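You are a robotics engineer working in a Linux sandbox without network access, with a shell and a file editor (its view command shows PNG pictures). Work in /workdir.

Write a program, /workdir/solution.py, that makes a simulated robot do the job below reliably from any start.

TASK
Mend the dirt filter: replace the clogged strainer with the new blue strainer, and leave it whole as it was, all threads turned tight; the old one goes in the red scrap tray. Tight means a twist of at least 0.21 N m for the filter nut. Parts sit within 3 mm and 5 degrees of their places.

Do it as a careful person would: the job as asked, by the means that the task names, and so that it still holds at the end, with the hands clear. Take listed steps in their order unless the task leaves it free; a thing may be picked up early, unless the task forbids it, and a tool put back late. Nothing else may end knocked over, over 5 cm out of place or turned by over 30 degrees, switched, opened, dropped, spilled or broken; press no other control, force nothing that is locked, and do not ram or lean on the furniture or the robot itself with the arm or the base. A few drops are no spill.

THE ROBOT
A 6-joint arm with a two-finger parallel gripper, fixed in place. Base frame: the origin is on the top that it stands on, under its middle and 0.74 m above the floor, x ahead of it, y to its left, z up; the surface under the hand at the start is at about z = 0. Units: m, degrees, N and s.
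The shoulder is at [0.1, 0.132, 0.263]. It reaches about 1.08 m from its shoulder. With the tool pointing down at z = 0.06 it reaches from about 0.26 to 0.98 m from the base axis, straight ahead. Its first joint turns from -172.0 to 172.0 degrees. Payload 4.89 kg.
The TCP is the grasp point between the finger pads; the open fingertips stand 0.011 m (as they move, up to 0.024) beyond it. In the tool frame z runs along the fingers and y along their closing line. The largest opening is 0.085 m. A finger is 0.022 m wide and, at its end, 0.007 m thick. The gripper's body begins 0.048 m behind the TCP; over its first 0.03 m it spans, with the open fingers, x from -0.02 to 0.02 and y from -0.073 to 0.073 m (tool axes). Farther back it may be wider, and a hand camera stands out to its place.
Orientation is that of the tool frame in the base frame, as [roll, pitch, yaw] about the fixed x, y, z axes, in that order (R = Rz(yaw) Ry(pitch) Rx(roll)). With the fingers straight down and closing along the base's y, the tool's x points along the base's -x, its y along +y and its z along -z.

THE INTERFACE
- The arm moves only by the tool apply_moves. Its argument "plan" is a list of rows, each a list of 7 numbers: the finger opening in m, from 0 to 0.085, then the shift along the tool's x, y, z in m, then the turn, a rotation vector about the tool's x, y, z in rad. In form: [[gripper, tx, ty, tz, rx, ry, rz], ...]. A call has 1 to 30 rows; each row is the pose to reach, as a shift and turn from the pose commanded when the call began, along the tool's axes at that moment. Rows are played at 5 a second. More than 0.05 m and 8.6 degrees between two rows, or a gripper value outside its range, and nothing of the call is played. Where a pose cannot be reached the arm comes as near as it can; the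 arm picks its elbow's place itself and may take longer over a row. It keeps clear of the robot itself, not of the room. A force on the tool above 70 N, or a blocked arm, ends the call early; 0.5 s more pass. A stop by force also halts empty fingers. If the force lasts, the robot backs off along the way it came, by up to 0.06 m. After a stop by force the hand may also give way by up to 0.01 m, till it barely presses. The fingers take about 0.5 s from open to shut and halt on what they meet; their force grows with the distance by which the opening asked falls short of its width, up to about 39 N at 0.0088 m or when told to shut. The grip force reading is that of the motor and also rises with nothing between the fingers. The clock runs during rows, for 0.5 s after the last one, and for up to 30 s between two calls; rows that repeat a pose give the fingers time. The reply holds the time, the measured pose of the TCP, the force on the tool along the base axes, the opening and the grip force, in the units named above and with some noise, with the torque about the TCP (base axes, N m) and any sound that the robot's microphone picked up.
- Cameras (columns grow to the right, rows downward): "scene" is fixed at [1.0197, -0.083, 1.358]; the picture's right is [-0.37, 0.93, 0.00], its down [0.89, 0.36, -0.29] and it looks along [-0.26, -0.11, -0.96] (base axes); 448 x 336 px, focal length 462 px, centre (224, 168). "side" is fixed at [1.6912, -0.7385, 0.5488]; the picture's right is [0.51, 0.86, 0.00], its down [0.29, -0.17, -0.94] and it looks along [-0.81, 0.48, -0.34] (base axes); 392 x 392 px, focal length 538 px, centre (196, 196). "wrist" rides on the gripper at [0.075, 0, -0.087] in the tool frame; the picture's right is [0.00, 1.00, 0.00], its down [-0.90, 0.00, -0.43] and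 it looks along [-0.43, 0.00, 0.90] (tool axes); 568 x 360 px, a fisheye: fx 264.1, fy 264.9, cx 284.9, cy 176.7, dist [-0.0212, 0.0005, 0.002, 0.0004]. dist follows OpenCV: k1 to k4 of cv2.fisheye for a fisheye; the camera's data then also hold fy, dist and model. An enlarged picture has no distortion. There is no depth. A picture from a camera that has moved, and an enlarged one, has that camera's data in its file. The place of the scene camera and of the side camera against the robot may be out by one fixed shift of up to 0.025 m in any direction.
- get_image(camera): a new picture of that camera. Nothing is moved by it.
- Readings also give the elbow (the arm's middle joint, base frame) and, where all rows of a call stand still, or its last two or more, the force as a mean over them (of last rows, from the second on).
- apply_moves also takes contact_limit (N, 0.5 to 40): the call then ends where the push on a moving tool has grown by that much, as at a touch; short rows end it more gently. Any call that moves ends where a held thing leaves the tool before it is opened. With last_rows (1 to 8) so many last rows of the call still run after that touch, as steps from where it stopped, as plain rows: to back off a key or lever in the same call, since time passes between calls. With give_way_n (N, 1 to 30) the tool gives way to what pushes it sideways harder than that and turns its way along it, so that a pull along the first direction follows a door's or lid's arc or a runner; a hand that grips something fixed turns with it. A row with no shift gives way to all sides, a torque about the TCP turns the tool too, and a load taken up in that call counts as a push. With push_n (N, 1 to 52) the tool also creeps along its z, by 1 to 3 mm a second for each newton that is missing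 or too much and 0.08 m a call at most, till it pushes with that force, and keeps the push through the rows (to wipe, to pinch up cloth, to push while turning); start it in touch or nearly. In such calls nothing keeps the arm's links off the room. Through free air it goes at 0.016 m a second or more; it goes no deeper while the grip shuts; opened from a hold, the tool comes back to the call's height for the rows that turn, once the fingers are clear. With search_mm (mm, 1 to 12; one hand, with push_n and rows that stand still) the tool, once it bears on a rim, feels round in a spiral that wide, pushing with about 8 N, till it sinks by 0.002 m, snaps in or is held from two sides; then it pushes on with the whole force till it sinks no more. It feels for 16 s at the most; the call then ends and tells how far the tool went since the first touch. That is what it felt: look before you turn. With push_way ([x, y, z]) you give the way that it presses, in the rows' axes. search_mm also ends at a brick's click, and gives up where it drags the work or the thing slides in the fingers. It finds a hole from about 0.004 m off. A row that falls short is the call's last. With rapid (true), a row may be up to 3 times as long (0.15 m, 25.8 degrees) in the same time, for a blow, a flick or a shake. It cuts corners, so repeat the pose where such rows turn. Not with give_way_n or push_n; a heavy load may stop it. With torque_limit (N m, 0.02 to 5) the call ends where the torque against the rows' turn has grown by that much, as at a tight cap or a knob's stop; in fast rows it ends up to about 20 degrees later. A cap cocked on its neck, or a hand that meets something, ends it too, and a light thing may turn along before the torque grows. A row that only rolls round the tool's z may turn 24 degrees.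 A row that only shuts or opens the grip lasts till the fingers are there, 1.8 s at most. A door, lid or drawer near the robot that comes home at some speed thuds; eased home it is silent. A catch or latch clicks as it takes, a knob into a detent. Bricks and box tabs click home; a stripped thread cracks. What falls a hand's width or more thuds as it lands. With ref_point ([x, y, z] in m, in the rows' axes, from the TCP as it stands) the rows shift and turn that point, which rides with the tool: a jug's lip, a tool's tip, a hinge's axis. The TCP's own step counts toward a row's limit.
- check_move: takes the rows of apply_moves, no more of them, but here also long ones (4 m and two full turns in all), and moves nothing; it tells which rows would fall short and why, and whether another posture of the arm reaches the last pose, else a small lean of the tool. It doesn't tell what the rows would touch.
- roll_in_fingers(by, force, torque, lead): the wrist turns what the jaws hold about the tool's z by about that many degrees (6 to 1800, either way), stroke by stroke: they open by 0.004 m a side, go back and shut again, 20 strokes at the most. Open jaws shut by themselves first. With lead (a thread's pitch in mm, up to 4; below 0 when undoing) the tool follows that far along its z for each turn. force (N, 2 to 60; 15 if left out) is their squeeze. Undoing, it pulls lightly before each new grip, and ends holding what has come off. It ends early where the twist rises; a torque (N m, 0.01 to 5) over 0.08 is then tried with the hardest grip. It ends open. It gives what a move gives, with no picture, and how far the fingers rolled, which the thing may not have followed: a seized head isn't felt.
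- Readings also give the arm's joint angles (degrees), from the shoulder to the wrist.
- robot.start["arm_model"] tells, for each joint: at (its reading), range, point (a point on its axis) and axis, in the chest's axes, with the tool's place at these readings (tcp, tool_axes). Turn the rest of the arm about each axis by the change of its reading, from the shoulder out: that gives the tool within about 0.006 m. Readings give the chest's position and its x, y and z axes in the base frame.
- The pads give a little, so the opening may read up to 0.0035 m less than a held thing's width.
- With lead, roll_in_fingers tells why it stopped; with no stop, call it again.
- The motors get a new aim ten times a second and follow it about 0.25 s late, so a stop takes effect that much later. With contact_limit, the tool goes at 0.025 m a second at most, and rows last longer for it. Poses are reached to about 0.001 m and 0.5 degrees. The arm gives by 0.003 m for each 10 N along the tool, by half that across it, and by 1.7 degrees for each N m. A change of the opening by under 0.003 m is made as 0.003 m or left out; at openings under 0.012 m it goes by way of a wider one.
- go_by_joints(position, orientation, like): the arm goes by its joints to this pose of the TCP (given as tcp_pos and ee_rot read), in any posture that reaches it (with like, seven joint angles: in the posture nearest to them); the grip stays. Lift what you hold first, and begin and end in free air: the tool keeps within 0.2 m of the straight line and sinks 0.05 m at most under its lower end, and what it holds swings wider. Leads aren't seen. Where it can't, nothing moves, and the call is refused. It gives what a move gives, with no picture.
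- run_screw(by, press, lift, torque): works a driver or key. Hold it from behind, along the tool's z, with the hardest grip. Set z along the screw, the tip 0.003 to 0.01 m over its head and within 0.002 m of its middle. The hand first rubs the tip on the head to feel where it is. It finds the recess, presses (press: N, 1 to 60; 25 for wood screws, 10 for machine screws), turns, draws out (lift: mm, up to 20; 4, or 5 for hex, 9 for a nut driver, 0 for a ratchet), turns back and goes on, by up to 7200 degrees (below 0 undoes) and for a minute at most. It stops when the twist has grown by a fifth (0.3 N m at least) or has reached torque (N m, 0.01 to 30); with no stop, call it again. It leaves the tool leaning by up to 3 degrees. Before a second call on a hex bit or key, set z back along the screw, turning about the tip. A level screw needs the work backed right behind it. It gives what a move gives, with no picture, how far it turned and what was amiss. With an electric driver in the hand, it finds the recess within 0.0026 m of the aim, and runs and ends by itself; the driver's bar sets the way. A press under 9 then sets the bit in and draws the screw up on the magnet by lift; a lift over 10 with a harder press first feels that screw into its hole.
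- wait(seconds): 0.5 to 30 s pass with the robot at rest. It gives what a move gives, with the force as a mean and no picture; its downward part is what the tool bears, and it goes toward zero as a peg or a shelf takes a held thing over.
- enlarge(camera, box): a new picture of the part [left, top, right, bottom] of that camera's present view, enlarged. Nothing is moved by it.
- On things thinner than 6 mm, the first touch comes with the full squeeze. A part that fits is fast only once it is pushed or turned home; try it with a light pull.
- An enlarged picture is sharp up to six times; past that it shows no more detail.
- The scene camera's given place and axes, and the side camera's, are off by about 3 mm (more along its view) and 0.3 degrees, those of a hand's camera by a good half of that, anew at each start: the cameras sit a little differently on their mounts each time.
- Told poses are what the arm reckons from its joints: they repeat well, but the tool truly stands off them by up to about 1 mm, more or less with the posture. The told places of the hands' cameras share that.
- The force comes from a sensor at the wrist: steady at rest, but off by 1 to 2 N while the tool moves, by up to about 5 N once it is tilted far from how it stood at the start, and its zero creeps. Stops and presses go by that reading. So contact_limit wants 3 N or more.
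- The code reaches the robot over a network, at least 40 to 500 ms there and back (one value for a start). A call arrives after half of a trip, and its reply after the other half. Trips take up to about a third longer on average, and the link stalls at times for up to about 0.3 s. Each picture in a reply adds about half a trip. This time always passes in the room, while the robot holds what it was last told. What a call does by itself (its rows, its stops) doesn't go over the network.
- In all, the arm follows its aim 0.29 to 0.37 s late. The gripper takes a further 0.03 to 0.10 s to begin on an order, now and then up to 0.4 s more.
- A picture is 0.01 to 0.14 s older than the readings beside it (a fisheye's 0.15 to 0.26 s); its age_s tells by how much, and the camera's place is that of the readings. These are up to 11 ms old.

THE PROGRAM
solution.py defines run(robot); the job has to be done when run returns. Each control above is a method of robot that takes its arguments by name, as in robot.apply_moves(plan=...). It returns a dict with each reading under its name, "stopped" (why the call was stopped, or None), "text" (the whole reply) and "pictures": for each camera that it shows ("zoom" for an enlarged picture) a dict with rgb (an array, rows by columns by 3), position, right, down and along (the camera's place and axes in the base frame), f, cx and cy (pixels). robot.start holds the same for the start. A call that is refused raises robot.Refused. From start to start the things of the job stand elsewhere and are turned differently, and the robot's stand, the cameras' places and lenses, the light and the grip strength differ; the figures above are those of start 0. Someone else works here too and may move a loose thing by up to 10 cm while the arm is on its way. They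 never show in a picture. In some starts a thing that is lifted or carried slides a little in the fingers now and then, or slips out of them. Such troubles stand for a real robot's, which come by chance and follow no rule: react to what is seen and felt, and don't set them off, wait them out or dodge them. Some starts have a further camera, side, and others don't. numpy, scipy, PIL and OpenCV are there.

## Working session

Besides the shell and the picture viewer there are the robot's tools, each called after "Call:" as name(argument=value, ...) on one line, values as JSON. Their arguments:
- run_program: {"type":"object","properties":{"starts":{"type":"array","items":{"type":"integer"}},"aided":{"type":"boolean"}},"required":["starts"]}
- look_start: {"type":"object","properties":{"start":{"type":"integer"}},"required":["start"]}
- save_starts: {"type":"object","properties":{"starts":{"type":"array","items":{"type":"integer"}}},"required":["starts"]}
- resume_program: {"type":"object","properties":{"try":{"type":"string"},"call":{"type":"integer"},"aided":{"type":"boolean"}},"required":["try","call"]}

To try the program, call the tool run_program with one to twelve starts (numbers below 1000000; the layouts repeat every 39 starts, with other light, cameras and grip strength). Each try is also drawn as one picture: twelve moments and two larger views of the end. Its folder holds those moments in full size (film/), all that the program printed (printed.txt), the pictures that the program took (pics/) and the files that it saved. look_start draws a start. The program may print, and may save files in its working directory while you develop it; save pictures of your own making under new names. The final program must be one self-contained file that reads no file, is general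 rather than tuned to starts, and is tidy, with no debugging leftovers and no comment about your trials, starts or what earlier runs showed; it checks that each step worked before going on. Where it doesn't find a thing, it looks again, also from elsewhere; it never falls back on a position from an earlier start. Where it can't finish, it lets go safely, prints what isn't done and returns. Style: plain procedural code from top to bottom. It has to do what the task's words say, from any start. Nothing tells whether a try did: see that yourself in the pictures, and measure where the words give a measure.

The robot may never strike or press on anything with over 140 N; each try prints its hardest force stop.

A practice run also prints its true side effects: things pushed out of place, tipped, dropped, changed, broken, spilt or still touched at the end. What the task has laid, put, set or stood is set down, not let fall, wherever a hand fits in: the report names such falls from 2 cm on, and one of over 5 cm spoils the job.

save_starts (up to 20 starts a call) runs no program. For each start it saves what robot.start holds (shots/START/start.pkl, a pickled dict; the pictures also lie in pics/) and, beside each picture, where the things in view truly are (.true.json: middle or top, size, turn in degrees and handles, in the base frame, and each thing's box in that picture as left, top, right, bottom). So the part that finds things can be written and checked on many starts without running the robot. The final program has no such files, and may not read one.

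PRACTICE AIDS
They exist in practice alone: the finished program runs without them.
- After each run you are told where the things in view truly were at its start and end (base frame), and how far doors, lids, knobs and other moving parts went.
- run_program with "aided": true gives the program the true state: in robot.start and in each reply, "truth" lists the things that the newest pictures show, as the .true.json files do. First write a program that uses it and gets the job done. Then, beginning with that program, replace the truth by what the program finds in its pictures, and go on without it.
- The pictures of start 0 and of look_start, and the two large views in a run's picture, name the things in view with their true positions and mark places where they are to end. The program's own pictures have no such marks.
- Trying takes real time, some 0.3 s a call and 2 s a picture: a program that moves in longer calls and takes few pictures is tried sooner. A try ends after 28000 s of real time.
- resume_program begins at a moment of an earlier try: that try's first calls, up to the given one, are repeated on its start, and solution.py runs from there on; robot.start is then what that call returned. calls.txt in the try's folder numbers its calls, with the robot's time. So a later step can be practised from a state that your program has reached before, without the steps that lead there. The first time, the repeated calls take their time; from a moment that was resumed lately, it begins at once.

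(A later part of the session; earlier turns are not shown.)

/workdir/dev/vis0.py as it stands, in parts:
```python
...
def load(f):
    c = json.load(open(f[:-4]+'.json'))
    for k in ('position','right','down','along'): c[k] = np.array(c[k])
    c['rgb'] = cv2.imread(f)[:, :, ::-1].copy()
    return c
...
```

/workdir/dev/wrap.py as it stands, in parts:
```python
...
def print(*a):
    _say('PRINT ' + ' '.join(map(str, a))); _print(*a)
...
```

```bash
cd /workdir && cat dev/p3_motion.py dev/p4_find.py
```

```text
# ---------------------------------------------------------------- moving

def note(bot, reply):
    """Keep the readings of a reply."""
    bot.reply = reply
    bot.tcp = np.array(reply["tcp_pos"], float)
    bot.axes = Rotation.from_euler("xyz", reply["ee_rot"], degrees=True).as_matrix()
    bot.roll = reply["joint angles"][-1]


def pointing_down(yaw, lean=0.0):
    """Tool axes with the fingers down, the camera towards yaw and the wrist leaning away from it (rad)."""
    return Rotation.from_euler("xyz", [np.pi, -lean, yaw]).as_matrix()


def yaw_of(axes):
    return np.arctan2(axes[0, 1], -axes[1, 1])


def inward_yaw(place):
    """The yaw that has the camera on the robot's side of a place."""
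    return np.arctan2(place[1], place[0]) + np.pi


def within_reach(bot, place, z):
    """The point at height z nearest to a place that the TCP reaches with the hand down."""
    radius = max(distance(place, bot.column), 1e-6)
    allowed = np.clip(radius, 0.3 if z > 0.25 else 0.1, 0.91 - 0.6 * z ** 2)
    return point(bot.column + (place[:2] - bot.column) * allowed / radius, z)


def play(bot, rows, **limits):
    """Play rows and tell whether the call was stopped. A part lost on the way is a mishap."""
    aim = bot.aim + bot.aim_axes @ rows[-1][1:4]
    aim_axes = bot.aim_axes @ Rotation.from_rotvec(rows[-1][4:]).as_matrix()
    note(bot, bot.robot.apply_moves(plan=[[float(x) for x in row] for row in rows], **limits))
    bot.gap = rows[-1][0]
    # Rows count from the commanded pose, so that is kept, and drawn towards the measured one.
    miss, skew = bot.tcp - aim, Rotation.from_matrix(bot.axes @ aim_axes.T).as_rotvec()
    share = 1.0 if bot.reply["stopped"] or np.linalg.norm(miss) > 0.003 or np.linalg.norm(skew) > 0.03 else 0.25
    bot.aim, bot.aim_axes = aim + share * miss, Rotation.from_rotvec(share * skew).as_matrix() @ aim_axes
    if bot.held and bot.reply["finger_gap"] < bot.gap + 0.0015:
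        name, bot.held = bot.held, None
        bot.places[name] = point(bot.tcp, 0.0)
        raise Mishap(f"the {name} slipped out of the fingers")
    return bool(bot.reply["stopped"])


def way_to(bot, target, axes):
    """The shift and turn, along the tool's axes, from the commanded pose to another."""
    return np.append(bot.aim_axes.T @ (target - bot.aim), Rotation.from_matrix(bot.aim_axes.T @ axes).as_rotvec())


def can_reach(bot, target, axes):
    reply = bot.robot.check_move(plan=[[bot.gap, *map(float, way_to(bot, target, axes))]])
    return "would fall short" not in reply["text"]


def move(bot, target, axes=None, gap=None, step=0.04, contact=None):
    """Move the TCP along a straight line. With contact (N), tell whether it touched on the way."""
    axes = bot.aim_axes if axes is None else axes
    gap = bot.gap if gap is None else gap
    limits = {"contact_limit": contact} if contact else {}
    while True:
        way = way_to(bot, target, axes)
        count = int(max(np.linalg.norm(way[:3]) / step, np.degrees(np.linalg.norm(way[3:])) / 8.3)) + 1
        if play(bot, [[gap, *way * k / count] for k in range(1, min(count, 30) + 1)], **limits):
            if contact:
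                return True
            raise Mishap("a move was stopped: " + bot.reply["stopped"])
        if count <= 30:
            return False


def rise(bot, z):
    if bot.tcp[2] < z - 0.002:
        move(bot, point(bot.aim, z), step=0.03)


def travel(bot, target, axes, gap=None):
    """Go over the filter and the parts to a pose in free air."""
    overhang = bot.tcp[2] - held_foot(bot)[2] + 0.012 if bot.held else 0.0
    far = distance(bot.tcp, target) > 0.01
    if far:
        rise(bot, max(TRAVEL_Z, STUD_TOP + overhang))
    face(bot, yaw_of(axes) - inward_yaw(target) + inward_yaw(bot.tcp))
    if far and target[2] < bot.tcp[2] - 0.005:
        move(bot, within_reach(bot, target, bot.tcp[2]), axes, gap)
    move(bot, target, axes, gap)


def roll_rows(gap, degrees, start=(0, 0, 0), shift=(0, 0, 0), pivot=(0, 0, 0), pace=23.5):
    """Rows that roll the tool about the line through pivot while it shifts on from start."""
    count = int(abs(degrees) / pace) + 1
    rows = []
    for share in np.arange(1, count + 1) / count:
        turn = np.radians(degrees) * share * UP
        swing = pivot - Rotation.from_rotvec(turn).apply(pivot)
        rows.append([gap, *(start + share * np.array(shift) + swing), *turn])
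    return rows


def roll_to(bot, roll):
    """Roll the hand in free air till its last joint reads roll."""
    if bot.axes[2, 2] > -0.99:
        move(bot, bot.aim, pointing_down(yaw_of(bot.axes)))
    if play(bot, roll_rows(bot.gap, roll - bot.roll)):
        raise Mishap("a roll of the hand was stopped: " + bot.reply["stopped"])


def face(bot, yaw):
    """Roll the hand to a yaw that lies far off, the way round that keeps its last joint in range."""
    roll = (bot.roll - np.degrees(yaw - yaw_of(bot.aim_axes)) + 180) % 360 - 180
    if abs(roll - bot.roll) > 40:
        roll_to(bot, np.clip(roll, -STROKE_END, STROKE_END))


def set_jaws(bot, gap):
    play(bot, [[gap, 0, 0, 0, 0, 0, 0]])


def close_on(bot, name):
    """Grip a part and check by the opening that it is between the pads."""
    part = PARTS[name]
    set_jaws(bot, part.width - part.squeeze)
    if abs(bot.reply["finger_gap"] - part.width) > 0.003:
        set_jaws(bot, part.width + 0.02)
        raise Mishap(f"the fingers did not close on the {name}")
    bot.held = name
    axis = bot.aim_axes.T @ UP
    bot.grasp = SimpleNamespace(top=(part.height - part.hold) * axis, axis=axis)


def let_go(bot):
    """Open the fingers round the held part, and keep where it was left."""
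    name = bot.held
    bot.places[name] = held_foot(bot)
    bot.held = None
    set_jaws(bot, PARTS[name].width + 0.016)


def held_foot(bot):
    """The middle of the held part's foot in the base frame."""
    return bot.tcp + bot.axes @ (bot.grasp.top - PARTS[bot.held].height * bot.grasp.axis)


def pose_for(bot, foot, yaw):
    """The TCP's place and axes that have the held part upright with its foot at foot."""
    axes = pointing_down(yaw)
    axes = Rotation.align_vectors([UP], [axes @ bot.grasp.axis])[0].as_matrix() @ axes
    return foot - axes @ (bot.grasp.top - PARTS[bot.held].height * bot.grasp.axis), axes


# ---------------------------------------------------------------- finding things

def wide_look(bot):
    return remounted(bot.robot.get_image(camera="wrist")["pictures"]["wrist"], bot.mount)


def close_look(bot, middle, half):
    """An enlarged wrist picture of what lies within half of a point."""
    note(bot, bot.robot.wait(seconds=0.5))  # the picture is older than the readings beside it
    lens = bot.lens
    right, down, along = (bot.axes @ camera_axes(lens)).T
    cam = dict(lens, position=bot.tcp + bot.axes @ lens["position"], right=right, down=down, along=along)
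    u, v = project(cam, middle + half * np.array([[1, 0, 0], [-1, 0, 0], [0, 1, 0], [0, -1, 0], [0, 0, -0.5]]))
    rows, columns = lens["rgb"].shape[:2]
    side = int(np.clip(1.1 * max(np.ptp(u), np.ptp(v)), 60, rows - 40))
    left = int(np.clip((u.min() + u.max() - side) / 2, 0, columns - side))
    top = int(np.clip((v.min() + v.max() - side) / 2, 0, rows - side))
    reply = bot.robot.enlarge(camera="wrist", box=[left, top, left + side, top + side])
    return remounted(reply["pictures"]["zoom"], bot.mount)


def see_part(bot, name, foot, spread=0.008, rises=(0.0,), on_stud=False):
    """Look closely for an upright part with its foot near foot; gives its foot, or None."""
    part = PARTS[name]
    top = foot + part.height * UP
    fit = measure_ring(part, close_look(bot, top, part.rim + spread + 0.004), top, spread, rises, on_stud)
    return fit and fit.top - part.height * UP


def read_scene(bot, cam):
    """Rough places of the mat, the filter, the scrap tray and the blue strainer, where they show."""
    cell = 0.004
    seen = {}
    rgb, places = top_view(cam, np.zeros(3), 1.15, cell)
    mats = blobs(cv2.medianBlur(coloured(rgb, "mat").astype(np.uint8), 5))
    if not mats:
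        return seen
    mat = hull(mats[0])
    seen["mat"] = places[mat].mean(axis=0)
    off_mat = depth_inside(~mat, cell)
    near_mat = off_mat < 0.3

    def at_height(mask, z):
        sight = places[mask].mean(axis=0) - cam["position"]
        return cam["position"] + sight * (1 - z / cam["position"][2])

    brass = coloured(rgb, "yellow") & (depth_inside(mat, cell) > 0.02)
    if brass.sum() * cell ** 2 > 0.0005:
        seen["filter"] = at_height(brass, 0.07)
    reds = blobs(coloured(rgb, "red") & near_mat)
    if reds and reds[0].sum() * cell ** 2 > 0.004:
        seen["scrap tray"] = at_height(hull(reds[0]), 0.015)
    white = cv2.blur(coloured(rgb, "white").astype(np.float32), (21, 21))
    bluish = coloured(rgb, "blue") & near_mat & (off_mat > 0.012)
    blues = [blob for blob in blobs(cv2.dilate(bluish.astype(np.uint8), None))
             if 0.001 < blob.sum() * cell ** 2 < 0.003 and white[blob].mean() > 0.25]
    if blues:
        best = max(blues, key=lambda blob: blob.sum() * white[blob].mean())
        seen["blue strainer"] = at_height(best, 0.045)
    return seen


def hint(bot, thing):
    """Where the scene camera has a thing, now or else when it last saw it; None if it never did."""
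    bot.hints.update(read_scene(bot, bot.robot.get_image(camera="scene")["pictures"]["scene"]))
    return bot.hints[thing] + bot.scene_shift if thing in bot.hints else None


def viewpoints(first, middle, radius):
    """Places to look from: the likeliest one, if there is one, then a ring round middle."""
    ring = [middle[:2] + radius * heading(inward_yaw(middle) + k * np.pi / 3) for k in range(6)]
    return ([] if first is None else [first]) + ring


def look_down_from(bot, place):
    """A wrist picture from high over a place, where the hand passes over everything."""
    if bot.tcp[2] < SEARCH_Z - 0.01:
        move(bot, within_reach(bot, bot.tcp, SEARCH_Z))
    travel(bot, within_reach(bot, place, SEARCH_Z), pointing_down(inward_yaw(place)), None if bot.held else 0.085)
    return wide_look(bot)


def hunt(bot, name, places, foot_z=0.0):
    """Look down from over each place in turn for an upright part; gives its foot, or None."""
    part = PARTS[name]
    for place in places:
        cam = look_down_from(bot, place)
        for top in ring_candidates(part, cam, point(place, foot_z + part.height), 0.22, 4):
            foot = see_part(bot, name, top - part.height * UP, 0.012, (0.0, 0.008))
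            if foot is not None and abs(foot[2] - foot_z) < 0.016:
                return foot
    return None


def find_filter(bot):
    """Find the nut on the filter, first in the scene picture and then from above."""
    bot.hints.update(read_scene(bot, bot.robot.start["pictures"]["scene"]))
    if "filter" not in bot.hints:
        look_down_from(bot, bot.tcp * 0.6)
        hint(bot, "filter")
    middle = bot.hints.get("mat", bot.tcp)
    foot = hunt(bot, "nut", viewpoints(bot.hints.get("filter", middle), middle, 0.2), PARTS["nut"].seat)
    if foot is None:
        raise Unfinished("the filter was not found")
    bot.stud = foot[:2]
    bot.yaw = inward_yaw(foot)
    if "filter" in bot.hints and distance(foot, bot.hints["filter"]) < 0.05:
        bot.scene_shift = point(foot - bot.hints["filter"], 0.0)


def calibrate(bot):
    """See the nut from several sides, and solve for the stud's place and the camera's true mount."""
    nut = PARTS["nut"]
    top_z = nut.seat + nut.height
    views = []
    for z, roll in ((0.27, None), (0.175, None), (0.175, -110.0), (0.175, 70.0), (0.175, STROKE_END)):
        if roll is None:
            travel(bot, point(bot.stud, z), pointing_down(bot.yaw), gap=0.07)
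        else:
            roll_to(bot, roll)
        top = point(bot.stud, top_z)
        cam = close_look(bot, top, nut.rim + 0.012)
        fit = measure_ring(nut, cam, top, 0.01, (0.0, 0.004, -0.004))
        if fit:
            views.append((cam, camera_axes(cam).T @ (fit.top - cam["position"])))
    if len(views) < 4:
        raise Mishap("the nut was not seen well enough")

    def misses(q):
        out = [q[:3] / 0.002, q[3:6] / 0.0035, [(q[8] - top_z) / 0.0005]]
        for cam, seen in views:
            cam = remounted(cam, q[:6])
            miss = camera_axes(cam).T @ (q[6:] - cam["position"]) - seen
            range_ = np.linalg.norm(seen)
            along = miss @ seen / range_
            out += [(miss - along * seen / range_) / 0.00015, [along / (0.03 * range_ ** 2)]]
        return np.concatenate(out)

    result = least_squares(misses, [0, 0, 0, 0, 0, 0, *bot.stud, top_z], x_scale=0.001, loss="soft_l1")
    if np.abs(result.fun[7:]).max() > 6:
        raise Mishap("the views of the nut do not agree")
    bot.mount += result.x[:6]
    bot.stud = result.x[6:8]
    bot.places["nut"] = result.x[6:] - nut.height * UP


def free_spot(bot):
    """A clear place on the mat, near the filter, where a part can wait."""
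    cell = 0.003
    away = -heading(bot.yaw)
    left = heading(bot.yaw - np.pi / 2)
    for offset in (0.05 * away, 0.1 * left, 0.18 * away):
        travel(bot, within_reach(bot, bot.stud + offset, 0.3), pointing_down(bot.yaw), gap=0.085)
        rgb, places = top_view(wide_look(bot), point(bot.stud, 0.0), 0.45, cell)
        room = depth_inside(cv2.medianBlur(coloured(rgb, "mat").astype(np.uint8), 5), cell)
        offsets = places[..., :2] - bot.stud
        from_filter = np.linalg.norm(offsets, axis=2)
        radius = np.linalg.norm(places[..., :2] - bot.column, axis=2)
        usable = (from_filter > 0.16) & (radius > 0.3) & (radius < 0.82)
        # The forearm passes on the right of the hand, so the left is the roomier side.
        cost = from_filter - 0.3 * offsets @ left + 8 * np.maximum(0.075 - room, 0)
        cost[~usable | (room < 0.055)] = np.inf
        if np.isfinite(cost.min()):
            return places[np.unravel_index(cost.argmin(), cost.shape)]
    raise Unfinished("there is no free place on the mat")


def see_scrap_tray(cam, around):
    """A point well inside the scrap tray, if a wrist picture shows the tray; else None."""
    cell = 0.002
    rgb, places = top_view(cam, point(around, 0.02), 0.3, cell)
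    reds = blobs(coloured(rgb, "red"))
    if not reds or reds[0].sum() * cell ** 2 < 0.005:
        return None
    room = depth_inside(hull(reds[0]), cell)
    if room.max() < 0.04:
        return None
    return point(places[room > room.max() - 0.01].mean(axis=0), 0.004)


def find_scrap_tray(bot):
    """Look for the scrap tray from above, first where the scene camera has it."""
    first = hint(bot, "scrap tray")
    for place in viewpoints(first, bot.hints.get("mat", bot.stud), 0.3):
        seen = see_scrap_tray(look_down_from(bot, place), place)
        if seen is not None:
            return seen
    raise Unfinished("the scrap tray was not found")


def is_seated(bot, name):
    """Whether a part sits in its place on the stud, as seen from above it."""
    part = PARTS[name]
    travel(bot, point(bot.stud, 0.175), pointing_down(yaw_of(bot.aim_axes)), gap=part.width + 0.02)
    foot = see_part(bot, name, point(bot.stud, part.seat), on_stud=name != "nut")
    return foot is not None and distance(foot, bot.stud) < 0.002 and abs(foot[2] - part.seat) < 0.0025


def grip_axes(bot, name, foot):
    """Tool axes for gripping an upright part: straight down, or leaning where the arm meets itself."""
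    for lean in np.radians([0, 12, 24, 36]):
        axes = pointing_down(inward_yaw(foot) if lean else bot.yaw, lean)
        if distance(foot, bot.column) > 0.4 or can_reach(bot, foot + (PARTS[name].hold - 0.01) * UP, axes):
            break
    return axes


def locate(bot, name):
    """The foot of a loose part, measured from close above it, wherever it has got to."""
    part = PARTS[name]
    foot = bot.places.get(name)
    for _ in range(3):
        if foot is not None:
            over_filter = distance(foot, bot.stud) < 0.13
            look_z = 0.175 if over_filter else max(0.105, foot[2] + part.height + 0.05)
            travel(bot, point(foot, look_z), grip_axes(bot, name, foot), gap=part.width + 0.024)
            on_stud = distance(foot, bot.stud) < 0.01
            if on_stud:
                seen = see_part(bot, name, point(bot.stud, part.seat), 0.008, (0.0, 0.006, 0.012), True)
            else:
                seen = see_part(bot, name, foot, 0.012, (0.0, 0.005))
            if seen is not None:
                bot.places[name] = seen
                return seen
        first = hint(bot, name) if foot is None else foot
        foot = hunt(bot, name, viewpoints(first, bot.stud if first is None else first, 0.22))
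    raise Unfinished(f"the {name} was not found")


def check_grasp(bot):
    """Measure how the held part lies in the hand, and tell whether that is squarely enough."""
    part = PARTS[bot.held]
    top = bot.tcp + bot.axes @ bot.grasp.top
    fit = measure_ring(part, close_look(bot, top, part.rim + 0.012), top, 0.008,
                       (0.0, -0.004, -0.008, -0.012, 0.004), may_lean=True)
    if fit is None:
        return False
    top, axis = bot.axes.T @ (fit.top - bot.tcp), bot.axes.T @ fit.axis
    lean = np.degrees(np.linalg.norm(axis - bot.grasp.axis))
    bot.grasp = SimpleNamespace(top=top, axis=axis if lean > 1.5 else bot.grasp.axis)
    sunk = -top @ axis - (part.hold - part.height)
    aside = np.linalg.norm(np.cross(top, axis))
    return lean < 3 and aside < 0.003 and sunk < 0.25 * part.height
```

```bash
cd /workdir && cat dev/p5_job.py dev/wrap.py dev/offline.py dev/sub.py; ls runs
```

```text
# ---------------------------------------------------------------- handling parts

def pick_up(bot, name):
    """Find a part, on the stud or elsewhere, and grip it."""
    part = PARTS[name]
    foot = locate(bot, name)
    move(bot, foot + max(part.height + 0.03, part.hold + 0.012) * UP)
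    if move(bot, foot + part.hold * UP, step=0.005, contact=6):
        raise Mishap(f"the fingers met something on their way down to the {name}")
    close_on(bot, name)


def carry(bot, foot):
    """Lift the held part clear of the stud and take it over a place, still at that height."""
    yaw = yaw_of(bot.aim_axes)
    top_of_way = STUD_TOP + 0.012
    if held_foot(bot)[2] < top_of_way - 0.002:
        move(bot, bot.aim + (top_of_way - held_foot(bot)[2]) * UP, step=0.025)
    elif held_foot(bot)[2] > top_of_way + 0.05:
        move(bot, within_reach(bot, foot, bot.tcp[2]), step=0.03)
    move(bot, *pose_for(bot, point(foot, top_of_way), yaw), step=0.03)


def set_down(bot, foot):
    """Lower the held part till it stands, and let go of it."""
    yaw = yaw_of(bot.aim_axes)
    check_grasp(bot)
    move(bot, *pose_for(bot, foot + 0.01 * UP, yaw), step=0.03)
    if not move(bot, *pose_for(bot, foot - 0.008 * UP, yaw), step=0.004, contact=4):
        raise Mishap(f"the {bot.held} found nothing to stand on")
    let_go(bot)


def put_aside(bot, name):
    """Stand the held part on its place on the mat, and see that it stands there."""
    carry(bot, bot.spots[name])
    set_down(bot, bot.spots[name])
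    locate(bot, name)


def put_in_scrap(bot, name):
    """Stand the held part in the scrap tray, and see that it is there."""
    for _ in range(4):
        carry(bot, within_reach(bot, bot.scrap, 0.2))
        seen = see_scrap_tray(wide_look(bot), bot.tcp)
        bot.scrap = find_scrap_tray(bot) if seen is None else seen
        if seen is not None and distance(seen, bot.tcp) < 0.05:
            break
    else:
        raise Mishap("the hand did not get over the scrap tray")
    set_down(bot, within_reach(bot, seen, seen[2]))
    if distance(locate(bot, name), seen) > 0.035:
        raise Mishap(f"the {name} is not in the scrap tray")


def present_to_stud(bot, name, roll=None):
    """Bring the held part squarely over the stud, to just above where its close fit begins."""
    part = PARTS[name]
    source = point(bot.places[name], 0.0)
    carry(bot, bot.stud)
    if roll is not None:
        roll_to(bot, roll)
    yaw = yaw_of(bot.aim_axes)
    if not check_grasp(bot):
        carry(bot, source)
        set_down(bot, source)
        raise Mishap(f"the {name} did not lie squarely in the fingers")
    if move(bot, *pose_for(bot, point(bot.stud, part.meets + 0.004), yaw), step=0.005, contact=6):
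        raise Mishap(f"the {name} met something on its way down")
    return yaw


def put_on_stud(bot, name):
    """Slide the held part down the stud to its seat, let go, and see that it sits there."""
    part = PARTS[name]
    yaw = present_to_stud(bot, name)
    for _ in range(5):
        move(bot, *pose_for(bot, point(bot.stud, part.seat - 0.006), yaw), step=0.004, contact=6)
        if held_foot(bot)[2] < part.seat + 0.002:
            break
        # It has caught on an edge: circle a little under a light press.
        circle = [point(0.0007 * heading(k * np.pi / 4), -0.0015) for k in range(9)] + [-0.0015 * UP]
        play(bot, [[bot.gap, *bot.aim_axes.T @ shift, 0, 0, 0] for shift in circle])
    else:
        raise Mishap(f"the {name} does not come home")
    let_go(bot)
    if not is_seated(bot, name):
        raise Mishap(f"the {name} does not sit in its place")


def back_off(bot):
    """After a mishap, go straight up into free air."""
    try:
        rise(bot, TRAVEL_Z + 0.02)
    except Mishap as mishap:
        print(mishap)


def retry(bot, step, *args):
    """Do a step, starting it anew after each mishap."""
    for _ in range(8):
        try:
            return step(bot, *args)
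        except Mishap as mishap:
            print(f"{mishap}; trying again")
            back_off(bot)
    raise Unfinished("a step kept failing")


def transfer(bot, name, deliver):
    if bot.held != name:
        pick_up(bot, name)
    deliver(bot, name)


# ---------------------------------------------------------------- the nut

def reach_round_nut(bot, roll, z):
    """With the fingers open round the nut, roll the hand to roll and centre it on the stud."""
    if abs(roll - bot.roll) > 2:
        roll_to(bot, roll)
    if distance(bot.aim, bot.stud) > 0.0004 or abs(bot.aim[2] - z) > 0.0007 or bot.aim_axes[2, 2] > -0.99997:
        move(bot, point(bot.stud, z), pointing_down(yaw_of(bot.aim_axes)), step=0.01)


def stroke(bot, degrees, press, gap, pivot=(0, 0, 0), pace=23.5, **limits):
    """Turn the nut with the jaws at gap, following its lead and pressing (m, down) on top of it."""
    lead = PITCH * degrees / 360
    rows = roll_rows(gap, degrees, shift=(0, 0, lead + press), pivot=pivot, pace=pace)
    return play(bot, [[gap, 0, 0, 0, 0, 0, 0]] * (gap != bot.gap) + rows + [rows[-1]] * 2, **limits)


def release_nut(bot, press):
    """Take the press off the nut and open the fingers round it."""
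    bot.held = None
    play(bot, [[gap, 0, 0, -press, 0, 0, 0] for gap in (bot.gap, PARTS["nut"].width + 0.012)])


def undo_nut(bot):
    """Unscrew the nut stroke by stroke, pulling lightly, and end holding it."""
    nut = PARTS["nut"]
    pull = 0.002
    z = bot.places["nut"][2] + nut.hold
    move(bot, point(bot.stud, max(bot.tcp[2], z + 0.02)), gap=nut.width + 0.014)
    if move(bot, point(bot.stud, z), step=0.005, contact=6):
        raise Mishap("the fingers met something on their way down to the nut")
    for count in range(14):
        reach_round_nut(bot, STROKE_END, z)
        before = bot.tcp[2]
        if stroke(bot, -STROKE_END - bot.roll, -pull, nut.width - (0.012 if count == 0 else nut.squeeze)):
            release_nut(bot, 0.0)
            raise Mishap("a stroke on the nut was stopped")
        if bot.reply["finger_gap"] < nut.width - 0.003:
            raise Mishap("the nut is not between the fingers")
        risen = bot.tcp[2] - before
        if risen > PITCH * 2 * STROKE_END / 360 + pull / 2:
            if not move(bot, bot.aim + 0.008 * UP, step=0.003, contact=5):
                close_on(bot, "nut")
                return
            release_nut(bot, 0.0)
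        else:
            release_nut(bot, -pull)
        z += min(risen, PITCH)
        bot.places["nut"] = point(bot.stud, z - nut.hold)
    raise Unfinished("the nut does not come off")


def take_nut_off(bot):
    if bot.on_thread:
        undo_nut(bot)
        bot.on_thread = False
        move(bot, bot.aim + 0.012 * UP)
        face(bot, bot.yaw)
    transfer(bot, "nut", put_aside)


def start_nut(bot, name):
    """Set the held nut on the stud and turn it till a light pull shows that the thread has taken."""
    nut = PARTS[name]
    yaw = present_to_stud(bot, name, -STROKE_END)
    touched = move(bot, *pose_for(bot, point(bot.stud, STUD_TOP - 0.007), yaw), step=0.003, contact=4)
    if not touched or held_foot(bot)[2] < STUD_TOP - 0.005:
        raise Mishap("the nut did not meet the stud")
    pivot = point(bot.grasp.top, 0.0)
    if stroke(bot, STROKE_END - bot.roll, 0.0015, bot.gap, pivot, torque_limit=0.15):
        stroke(bot, -STROKE_END - bot.roll, 0.0, bot.gap, pivot)
        raise Mishap("the nut binds on the first turn")
    before = bot.tcp[2]
    play(bot, [[bot.gap, 0, 0, -0.004 * share, 0, 0, 0] for share in (0.5, 1, 1)])
    if bot.tcp[2] - before > 0.0015:
        raise Mishap("the thread did not take")
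    bot.places[name] = point(bot.stud, held_foot(bot)[2])
    release_nut(bot, -0.0025)
    bot.on_thread = True


def tighten_nut(bot):
    """Run the nut down in long strokes, then turn it tight in small steps."""
    nut = PARTS["nut"]
    press = 0.001
    z = bot.places["nut"][2] + nut.hold
    for _ in range(14):
        reach_round_nut(bot, -STROKE_END, z)
        before = bot.tcp[2]
        near_home = z - nut.hold - nut.seat < 0.002
        snug = stroke(bot, 240 if near_home else STROKE_END - bot.roll, press, nut.width - nut.squeeze,
                      pace=9 if near_home else 23.5, torque_limit=0.12)
        z += bot.tcp[2] - before
        bot.places["nut"] = point(bot.stud, z - nut.hold)
        snug = snug or bot.reply["torque"][2] > 0.14
        release_nut(bot, 0.0 if snug else press)
        if snug and turn_tight(bot, z):
            return
    raise Unfinished("the nut does not come tight")


def turn_tight(bot, z):
    """Turn the nut by small steps in the hardest grip; tell whether it has come tight."""
    reach_round_nut(bot, min(bot.roll, 70.0), z)
    zero = bot.reply["torque"][2]
    set_jaws(bot, 0.0)
    greatest = 0.0
    while greatest < TIGHT and bot.roll < STROKE_END:
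        degrees = 3.0
        play(bot, roll_rows(0.0, degrees, shift=(0, 0, PITCH * degrees / 360)))
        felt = bot.reply["torque"][2] - zero
        if felt < greatest - 0.15:  # the pads ride over the knurl where the grip is too weak for more
            break
        greatest = max(greatest, felt)
    release_nut(bot, 0.0)
    return greatest > TIGHT - 0.07


def put_nut_on(bot):
    if not bot.on_thread:
        transfer(bot, "nut", start_nut)
    tighten_nut(bot)
    rise(bot, 0.175)
    if not is_seated(bot, "nut"):
        raise Unfinished("the nut is tight but does not sit in its place")


# ---------------------------------------------------------------- the job

def begin(robot):
    """The record of what is known of the robot and the parts."""
    bot = SimpleNamespace(robot=robot, gap=0.085, held=None, grasp=None, mount=np.zeros(6), stud=None, yaw=None,
                          on_thread=True, hints={}, scene_shift=np.zeros(3), places={}, spots={}, scrap=None)
    note(bot, robot.start)
    bot.aim, bot.aim_axes = bot.tcp, bot.axes
    bot.column = np.add(robot.start["chest position"], robot.start["arm_model"]["point"][0])[:2]
    cam = robot.start["pictures"]["wrist"]
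    bot.lens = dict(cam, position=bot.axes.T @ (cam["position"] - bot.tcp),
                    **{way: bot.axes.T @ cam[way] for way in ("right", "down", "along")})
    return bot


def give_up(bot):
    """Stand a held part somewhere safe and lift the hand clear."""
    try:
        if bot.held:
            spot = bot.spots.get(bot.held, bot.spots.get("nut"))
            carry(bot, spot)
            set_down(bot, spot)
    except Mishap as mishap:
        print(mishap)
    back_off(bot)


def run(robot):
    bot = begin(robot)
    doing = "finding the filter"
    try:
        retry(bot, find_filter)
        bot.spots["nut"] = retry(bot, free_spot)
        retry(bot, calibrate)

        doing = "taking off the nut"
        retry(bot, take_nut_off)
        for name in ("seal collar", "bowl", "ring magnet"):
            doing = f"taking off the {name}"
            bot.spots[name] = retry(bot, free_spot)
            bot.places[name] = point(bot.stud, PARTS[name].seat)
            retry(bot, transfer, name, put_aside)

        doing = "scrapping the clogged strainer"
        bot.scrap = retry(bot, find_scrap_tray)
        bot.places["clogged strainer"] = point(bot.stud, PARTS["clogged strainer"].seat)
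        retry(bot, transfer, "clogged strainer", put_in_scrap)

        for name in ("blue strainer", "ring magnet", "bowl", "seal collar"):
            doing = f"putting on the {name}"
            retry(bot, transfer, name, put_on_stud)
        doing = "putting on the nut"
        retry(bot, put_nut_on)
        rise(bot, 0.3)
        print("Done: the blue strainer is in, the nut is tight and the clogged strainer is in the scrap tray.")
    except (Unfinished, Mishap, robot.Refused) as trouble:
        print(f"Not done: {doing}, and all that comes after it ({trouble}).")
        give_up(bot)


# ================= development logging (not part of the final program)
import functools as _ft, pickle as _pk, traceback as _tb
np.set_printoptions(precision=4, suppress=True, linewidth=220)
_LOG = []; _REC = []; _REPLAY = None; _HOOKS = {}
def _say(s):
    _LOG.append(s)
def _pack(r):
    if isinstance(r, Exception): return ('refused', str(r))
    return dict(r, pictures={k: dict(c, rgb=cv2.imencode('.png', c['rgb'])[1]) for k, c in r.get('pictures', {}).items()})
def _unpack(r):
    return dict(r, pictures={k: dict(c, rgb=cv2.imdecode(c['rgb'], 1)) for k, c in r['pictures'].items()})
class _Proxy:
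    def __init__(self, robot):
        self._r = robot; self.start = robot.start; self.Refused = robot.Refused; self.n = 0; self.truth = {}; self.old = []
        if _REPLAY:
            self.old = _pk.load(open(_REPLAY[0], 'rb'))[:_REPLAY[1] + 1]
            self.start = _unpack(self.old[0][1])
        _REC.append(('start', _pack(self.start)))
    def __getattr__(self, k):
        f = getattr(self._r, k)
        def call(**kw):
            if self.n + 1 < len(self.old):
                name, r = self.old[self.n + 1]
                assert name == k, (self.n + 1, name, k)
                r = _unpack(r)
            else:
                try:
                    r = f(**kw)
                except self._r.Refused as e:
                    _say(f'REFUSED {k} {e}'); raise
            self.n += 1
            _REC.append((k, _pack(r)))
            if k == 'check_move':
                _say(f"  #{self.n} check {r['text']}")
            elif k in ('enlarge', 'get_image'):
                tr = [(t['name'], t.get('centre', t.get('top')), t.get('tilt')) for t in r.get('truth', [])]
                ch = [t for t in tr if self.truth.get(t[0]) != t]; self.truth.update({t[0]: t for t in tr})
                _say(f"  #{self.n} {k} {kw} {ch or ''}")
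            else:
                ex = [l for l in r['text'].split('\n') if l.split(':')[0] not in ('time','tcp_pos','ee_rot','contact_force','torque','finger_gap','finger_force','joint angles','elbow','chest position','chest axes','mean force') and not l.startswith('joints allow')]
                if k != 'wait': _say(f"  #{self.n} t={r['time']} n={len(kw.get('plan', []))} p={r['tcp_pos']} r={r['ee_rot']} j7={r['joint angles'][-1]} F={r.get('mean force', r['contact_force'])} Tz={r['torque'][2]} g={r['finger_gap']} ff={r['finger_force']} {ex or ''}")
            return r
        return call
def _trace(name):
    f = globals()[name]
    @_ft.wraps(f)
    def g(bot, *a, **k):
        args = [x.__name__ if callable(x) else x for x in a if isinstance(x, (str, np.ndarray, float)) or callable(x)]
        _say(f'> {name} {args}')
        try:
            r = f(bot, *a, **k)
        except Exception as e:
            _say(f'! {name}: {type(e).__name__} {e}'); raise
        extra = {'check_grasp': lambda: vars(bot.grasp), 'calibrate': lambda: (bot.mount*1000, bot.places['nut'])}.get(name, str)()
        if r is not None or extra: _say(f'< {name} {r} {extra}')
        return r
    globals()[name] = g
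for _n in _TRACED:
    if _n in globals(): _trace(_n)
_mr = measure_ring
def measure_ring(*a, **k):
    r = _mr(*a, **k); _say(f'    ring {None if r is None else (r.top, np.round(np.degrees(r.axis[:2]),1), round(r.quality,2))}'); return r
_print = print
def print(*a):
    _say('PRINT ' + ' '.join(map(str, a))); _print(*a)
_run = run
def run(robot):
    try:
        _run(_Proxy(robot))
    except Exception:
        _say(_tb.format_exc()); raise
    finally:
        open('log.txt', 'w').write('\n'.join(_LOG) + '\n')
        _pk.dump(_REC, open('replies.pkl', 'wb'))
"""python3 offline.py RUN : replays a try's own solution.py against its recorded replies; gives calls = [(name, kw, reply)]"""
import sys, os, pickle
class Done(BaseException): pass
def replay(run, src=None, upto=None):
    run=os.path.abspath(run); g={}; exec(open(src or run+'/solution.py').read(), g)
    rec=pickle.load(open(run+'/replies.pkl','rb')); calls=[]
    class Fake:
        Refused=type('Refused',(Exception,),{}); start=g['_unpack'](rec[0][1])
        def __getattr__(self,k):
            def call(**kw):
                n=len(calls)+1
                if n>=len(rec) or (upto and n>upto): raise Done
                assert rec[n][0]==k,(n,k,rec[n][0]); r=g['_unpack'](rec[n][1]); calls.append((k,kw,r)); return r
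            return call
    g['_REPLAY']=None; cwd=os.getcwd(); os.makedirs('/tmp/off',exist_ok=True); os.chdir('/tmp/off')
    try: g['run'](Fake())
    except Done: pass
    finally: os.chdir(cwd)
    return g, Fake.start, calls
def sub(f, a, b):
    s=open(f).read(); assert s.count(a)==1,(f,a,s.count(a))
    open(f,'w').write(s.replace(a,b))
002_start0
004_start0
005_start0
006_start0
007_start0
008_start0
009_start1
009_start10
009_start16
009_start7
010_start0
010_start1
010_start2
010_start3
011_start3
011_start5
012_start1
012_start10
012_start11
012_start12
012_start13
012_start3
012_start4
012_start5
012_start6
012_start7
012_start8
012_start9
```

```bash
cd /workdir && for d in runs/012_start*; do echo "== $d"; cat $d/printed.txt | head -12; grep -c "" $d/log.txt; done; ls runs/012_start4; python3 - <<'E'
import pickle
r=pickle.load(open('/workdir/shots/4/start.pkl','rb'))
print(r['arm_model']); print(r['text'])
E
```

```text
== runs/012_start1
Done: the blue strainer is in, the nut is tight and the clogged strainer is in the scrap tray.
403
== runs/012_start10
the seal collar slipped out of the fingers; trying again
Not done: taking off the seal collar, and all that comes after it (the seal collar was not found).
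198
== runs/012_start11
Done: the blue strainer is in, the nut is tight and the clogged strainer is in the scrap tray.
407
== runs/012_start12
the blue strainer did not lie squarely in the fingers; trying again
the fingers did not close on the ring magnet; trying again
Done: the blue strainer is in, the nut is tight and the clogged strainer is in the scrap tray.
467
== runs/012_start13
Done: the blue strainer is in, the nut is tight and the clogged strainer is in the scrap tray.
410
== runs/012_start3
Done: the blue strainer is in, the nut is tight and the clogged strainer is in the scrap tray.
400
== runs/012_start4
the fingers did not close on the blue strainer; trying again
the fingers did not close on the blue strainer; trying again
the fingers did not close on the blue strainer; trying again
the fingers did not close on the blue strainer; trying again
the fingers did not close on the blue strainer; trying again
the fingers did not close on the blue strainer; trying again
the fingers did not close on the blue strainer; trying again
the fingers did not close on the blue strainer; trying again
Not done: putting on the blue strainer, and all that comes after it (a step kept failing).
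366
== runs/012_start5
Done: the blue strainer is in, the nut is tight and the clogged strainer is in the scrap tray.
412
== runs/012_start6
Done: the blue strainer is in, the nut is tight and the clogged strainer is in the scrap tray.
396
== runs/012_start7
the clogged strainer slipped out of the fingers; trying again
Done: the blue strainer is in, the nut is tight and the clogged strainer is in the scrap tray.
423
== runs/012_start8
Done: the blue strainer is in, the nut is tight and the clogged strainer is in the scrap tray.
401
== runs/012_start9
Done: the blue strainer is in, the nut is tight and the clogged strainer is in the scrap tray.
408
calls.txt
film
film.png
log.txt
pics
printed.txt
replies.pkl
solution.py
{'at': [-78.78, 5.72, 0.0, 101.15, 106.88, 89.99, -78.79], 'range': [[-170.0, 170.0], [-95.0, 112.0], [0.0, 0.0], [2.0, 164.0], [-66.0, 273.0], [-170.0, 170.0], [-175.0, 175.0]], 'point': [[0.06, 0.0, 0.0], [0.1954, 0.0268, 0.0], [0.1954, 0.0268, 0.0], [0.0751, -0.0402, 0.4229], [0.1481, -0.4082, 0.3092], [0.2726, -0.3835, 0.3092], [0.2921, -0.4816, 0.2092]], 'axis': [[0.0, 0.0, 1.0], [0.9809, 0.1945, 0.0], [0.0, 0.0, 0.0], [0.9809, 0.1945, 0.0], [-0.9809, -0.1945, 0.0], [-0.1945, 0.9809, -0.0002], [0.0002, -0.0001, -1.0]], 'slides': [False, False, False, False, False, False, False], 'tcp': [0.2921, -0.4816, 0.0671], 'tool_axes': [[-1.0, -0.0001, -0.0002], [-0.0001, 1.0, -0.0001], [0.0002, -0.0001, -1.0]]}
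time: 0.0
tcp_pos: [0.2923, -0.4816, 0.3302]
ee_rot: [-180.0, 0.0, 180.0]
contact_force: [0.0, 0.1, -0.1]
torque: [-0.02, 0.0, 0.0]
finger_gap: 0.0851
finger_force: 0.1
joint angles: [-78.8, 5.7, 0.0, 101.1, 106.9, 90.0, -78.8]
elbow: [0.0752, -0.0398, 0.686]
chest position: [0.0001, 0.0, 0.2629]
chest axes: [[1.0, 0.0, 0.0], [0.0, 1.0, 0.0], [0.0, 0.0, 1.0]]
```

```bash
cd /workdir && grep -n "check " runs/012_start4/log.txt | head -12 | cut -c1-700; grep -n "check " runs/012_start12/log.txt | head -8 | cut -c1-700
```

```text
221:  #150 check would fall short: row 1 (row 1: the arm would meet the robot's body; short by 0.327 m and 22.0 degrees; no clear posture reaches the last pose from here; it does with the tool turned by [-13.0, 27.0, 0.0] degrees about the base axes)
222:  #151 check would fall short: row 1 (row 1: the arm would meet the robot's body; short by 0.324 m and 12.0 degrees; no clear posture reaches the last pose from here; it does with the tool turned by [0.0, 15.0, 3.0] degrees about the base axes)
223:  #152 check would fall short: row 1 (row 1: the arm would meet the robot's body; short by 0.311 m and 23.0 degrees; no clear posture reaches the last pose from here; it does with the tool turned by [0.0, 14.0, 6.0] degrees about the base axes)
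224:  #153 check would fall short: row 1 (row 1: the arm would meet the robot's body; short by 0.062 m and 7.0 degrees; no clear posture reaches the last pose from here; it does with the tool turned by [0.0, 12.0, 9.0] degrees about the base axes)
240:  #163 check would fall short: row 1 (row 1: the arm would meet the robot's body; short by 0.09 m and 23.0 degrees; no clear posture reaches the last pose from here; it does with the tool turned by [-13.0, 27.0, 0.0] degrees about the base axes)
241:  #164 check would fall short: row 1 (row 1: the arm would meet the robot's body; short by 0.045 m and 6.0 degrees; no clear posture reaches the last pose from here; it does with the tool turned by [0.0, 15.0, 3.0] degrees about the base axes)
242:  #165 check would fall short: row 1 (row 1: the arm would meet the robot's body; short by 0.065 m and 5.0 degrees; no clear posture reaches the last pose from here; it does with the tool turned by [0.0, 14.0, 6.0] degrees about the base axes)
243:  #166 check would fall short: row 1 (row 1: the arm would meet the robot's body; short by 0.098 m and 0.0 degrees; no clear posture reaches the last pose from here; it does with the tool turned by [0.0, 12.0, 9.0] degrees about the base axes)
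258:  #175 check would fall short: row 1 (row 1: the arm would meet the robot's body; short by 0.091 m and 23.0 degrees; no clear posture reaches the last pose from here; it does with the tool turned by [-13.0, 27.0, 0.0] degrees about the base axes)
259:  #176 check would fall short: row 1 (row 1: the arm would meet the robot's body; short by 0.045 m and 6.0 degrees; no clear posture reaches the last pose from here; it does with the tool turned by [0.0, 15.0, 3.0] degrees about the base axes)
260:  #177 check would fall short: row 1 (row 1: the arm would meet the robot's body; short by 0.065 m and 5.0 degrees; no clear posture reaches the last pose from here; it does with the tool turned by [0.0, 14.0, 6.0] degrees about the base axes)
261:  #178 check would fall short: row 1 (row 1: the arm would meet the robot's body; short by 0.098 m and 0.0 degrees; no clear posture reaches the last pose from here; it does with the tool turned by [0.0, 12.0, 9.0] degrees about the base axes)
220:  #149 check would fall short: row 1 (row 1: the arm would meet the robot's body; short by 0.314 m and 16.0 degrees; no clear posture reaches the last pose from here; it does with the tool turned by [-8.0, 13.0, 0.0] degrees about the base axes)
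221:  #150 check would fall short: row 1 (row 1: the arm would meet the robot's body; short by 0.309 m and 11.0 degrees; no clear posture reaches the last pose from here; it does with the tool turned by [-3.0, 14.0, 3.0] degrees about the base axes)
222:  #151 check would fall short: row 1 (row 1: the arm would meet the robot's body; short by 0.291 m and 22.0 degrees; another posture of the arm reaches the last pose)
223:  #152 check every row is in reach
259:  #172 check would fall short: row 1 (row 1: the arm would meet the robot's body; short by 0.073 m and 16.0 degrees; no clear posture reaches the last pose from here; it does with the tool turned by [-8.0, 13.0, 0.0] degrees about the base axes)
260:  #173 check would fall short: row 1 (row 1: the arm would meet the robot's body; short by 0.02 m and 3.0 degrees; no clear posture reaches the last pose from here; it does with the tool turned by [-3.0, 14.0, 3.0] degrees about the base axes)
261:  #174 check every row is in reach
```

View /workdir/runs/012_start4/film.png

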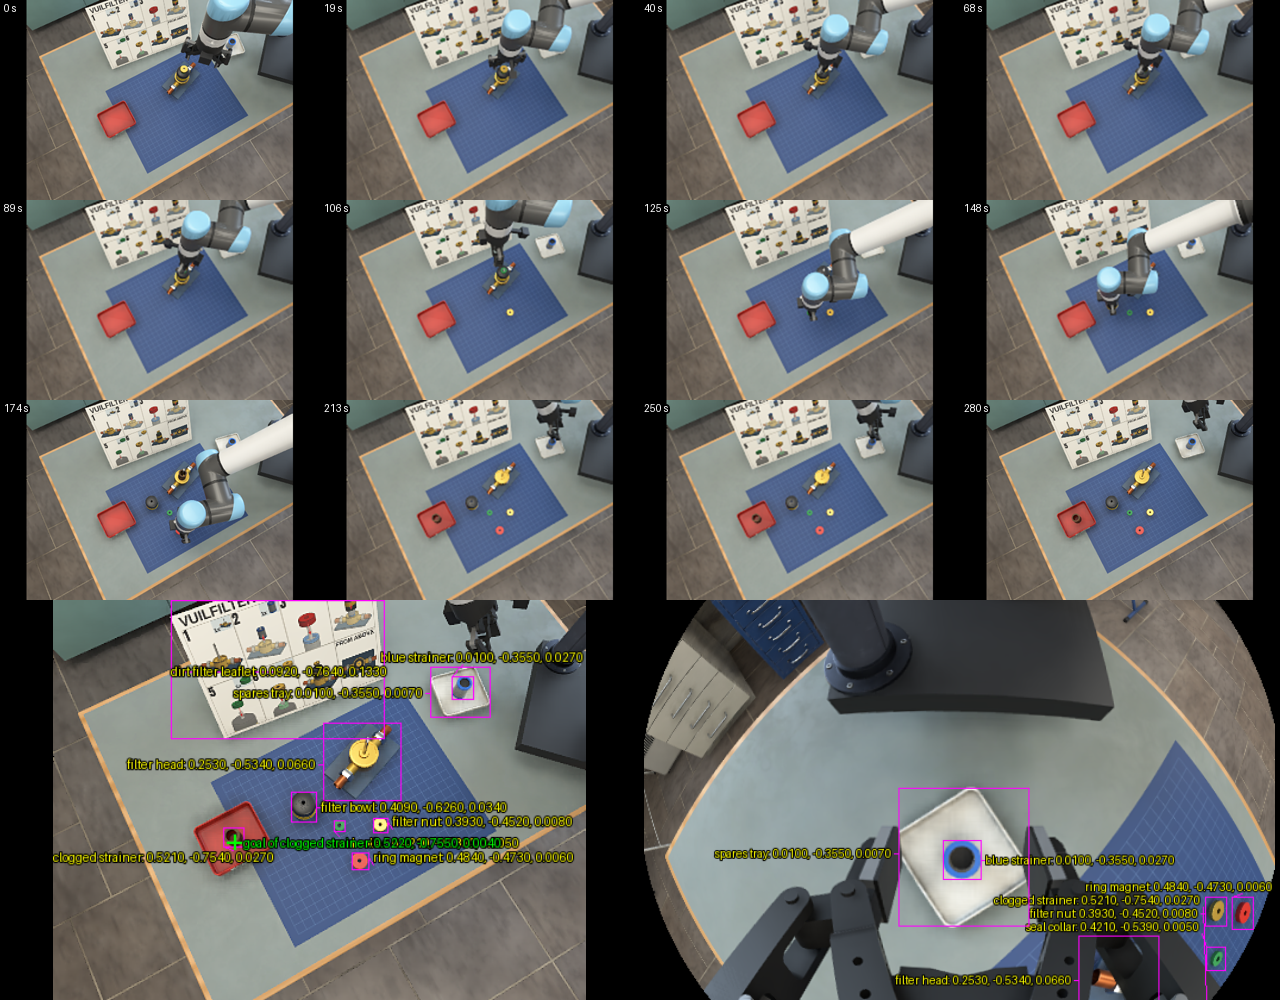

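```bash
cd /workdir && python3 - <<'E'
import json,glob,numpy as np
for n in list(range(20)):
    things={}
    for f in glob.glob(f'shots/{n}/pics/*.true.json'):
        d=json.load(open(f))
        d=d if isinstance(d,list) else d.get('things',d)
        for t in d: things[t['name']]=t
    if n==0: print(things.keys())
    def p(k):
        for name,t in things.items():
            if k in name:
                c=t.get('centre',t.get('top',t.get('middle')))
                return f"{c[0]:.3f},{c[1]:.3f} r={np.hypot(c[0]-.06,c[1]):.3f} az={np.degrees(np.arctan2(c[1],c[0]-.06)):.0f}"
    print(n,'| nut',p('nut'),'| blue',p('blue'),'| new',p('new'),'| scrap',p('scrap'))
E
```

```text
dict_keys(['filter head', 'blue strainer', 'filter bowl', 'seal collar', 'filter nut', 'scrap', 'spares tray', 'dirt filter leaflet'])
0 | nut 0.639,-0.105 r=0.588 az=-10 | blue 0.399,0.005 r=0.339 az=1 | new None | scrap 0.847,-0.398 r=0.882 az=-27
1 | nut 0.607,-0.089 r=0.554 az=-9 | blue 0.368,0.099 r=0.324 az=18 | new None | scrap 0.892,-0.277 r=0.877 az=-18
2 | nut 0.571,-0.015 r=0.511 az=-2 | blue 0.350,0.082 r=0.301 az=16 | new None | scrap 0.815,-0.318 r=0.819 az=-23
3 | nut 0.450,-0.190 r=0.434 az=-26 | blue 0.300,-0.016 r=0.241 az=-4 | new None | scrap 0.711,-0.463 r=0.799 az=-35
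4 | nut 0.253,-0.534 r=0.568 az=-70 | blue 0.010,-0.355 r=0.359 az=-98 | new None | scrap 0.522,-0.755 r=0.885 az=-59
5 | nut 0.509,0.000 r=0.449 az=0 | blue 0.270,0.114 r=0.239 az=28 | new None | scrap 0.801,-0.255 r=0.784 az=-19
6 | nut 0.606,0.001 r=0.546 az=0 | blue 0.377,0.043 r=0.320 az=8 | new None | scrap 0.884,-0.307 r=0.879 az=-20
7 | nut 0.002,0.544 r=0.547 az=96 | blue -0.064,0.334 r=0.356 az=110 | new None | scrap 0.275,0.864 r=0.890 az=76
8 | nut 0.573,-0.022 r=0.513 az=-2 | blue 0.370,0.050 r=0.314 az=9 | new None | scrap 0.869,-0.301 r=0.863 az=-20
9 | nut 0.494,-0.087 r=0.443 az=-11 | blue 0.278,0.095 r=0.238 az=24 | new None | scrap 0.754,-0.307 r=0.759 az=-24
10 | nut 0.617,-0.056 r=0.560 az=-6 | blue 0.394,0.077 r=0.343 az=13 | new None | scrap 0.897,-0.268 r=0.879 az=-18
11 | nut 0.612,-0.099 r=0.561 az=-10 | blue 0.357,0.012 r=0.297 az=2 | new None | scrap 0.866,-0.394 r=0.897 az=-26
12 | nut 0.267,-0.464 r=0.508 az=-66 | blue 0.067,-0.327 r=0.327 az=-89 | new None | scrap 0.525,-0.740 r=0.874 az=-58
13 | nut 0.566,-0.166 r=0.533 az=-18 | blue 0.379,0.017 r=0.319 az=3 | new None | scrap 0.819,-0.404 r=0.860 az=-28
14 | nut 0.581,-0.053 r=0.524 az=-6 | blue 0.359,0.039 r=0.302 az=7 | new None | scrap 0.847,-0.372 r=0.870 az=-25
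15 | nut 0.230,-0.523 r=0.550 az=-72 | blue 0.019,-0.411 r=0.413 az=-96 | new None | scrap 0.505,-0.769 r=0.888 az=-60
16 | nut 0.363,-0.474 r=0.563 az=-57 | blue 0.259,-0.233 r=0.306 az=-50 | new None | scrap 0.293,-0.853 r=0.884 az=-75
17 | nut 0.572,-0.052 r=0.515 az=-6 | blue 0.339,0.057 r=0.285 az=12 | new None | scrap 0.818,-0.379 r=0.847 az=-27
18 | nut 0.445,-0.218 r=0.442 az=-30 | blue 0.193,-0.231 r=0.267 az=-60 | new None | scrap 0.838,-0.233 r=0.812 az=-17
19 | nut 0.611,-0.127 r=0.565 az=-13 | blue 0.362,0.027 r=0.303 az=5 | new None | scrap 0.806,-0.422 r=0.857 az=-29
```

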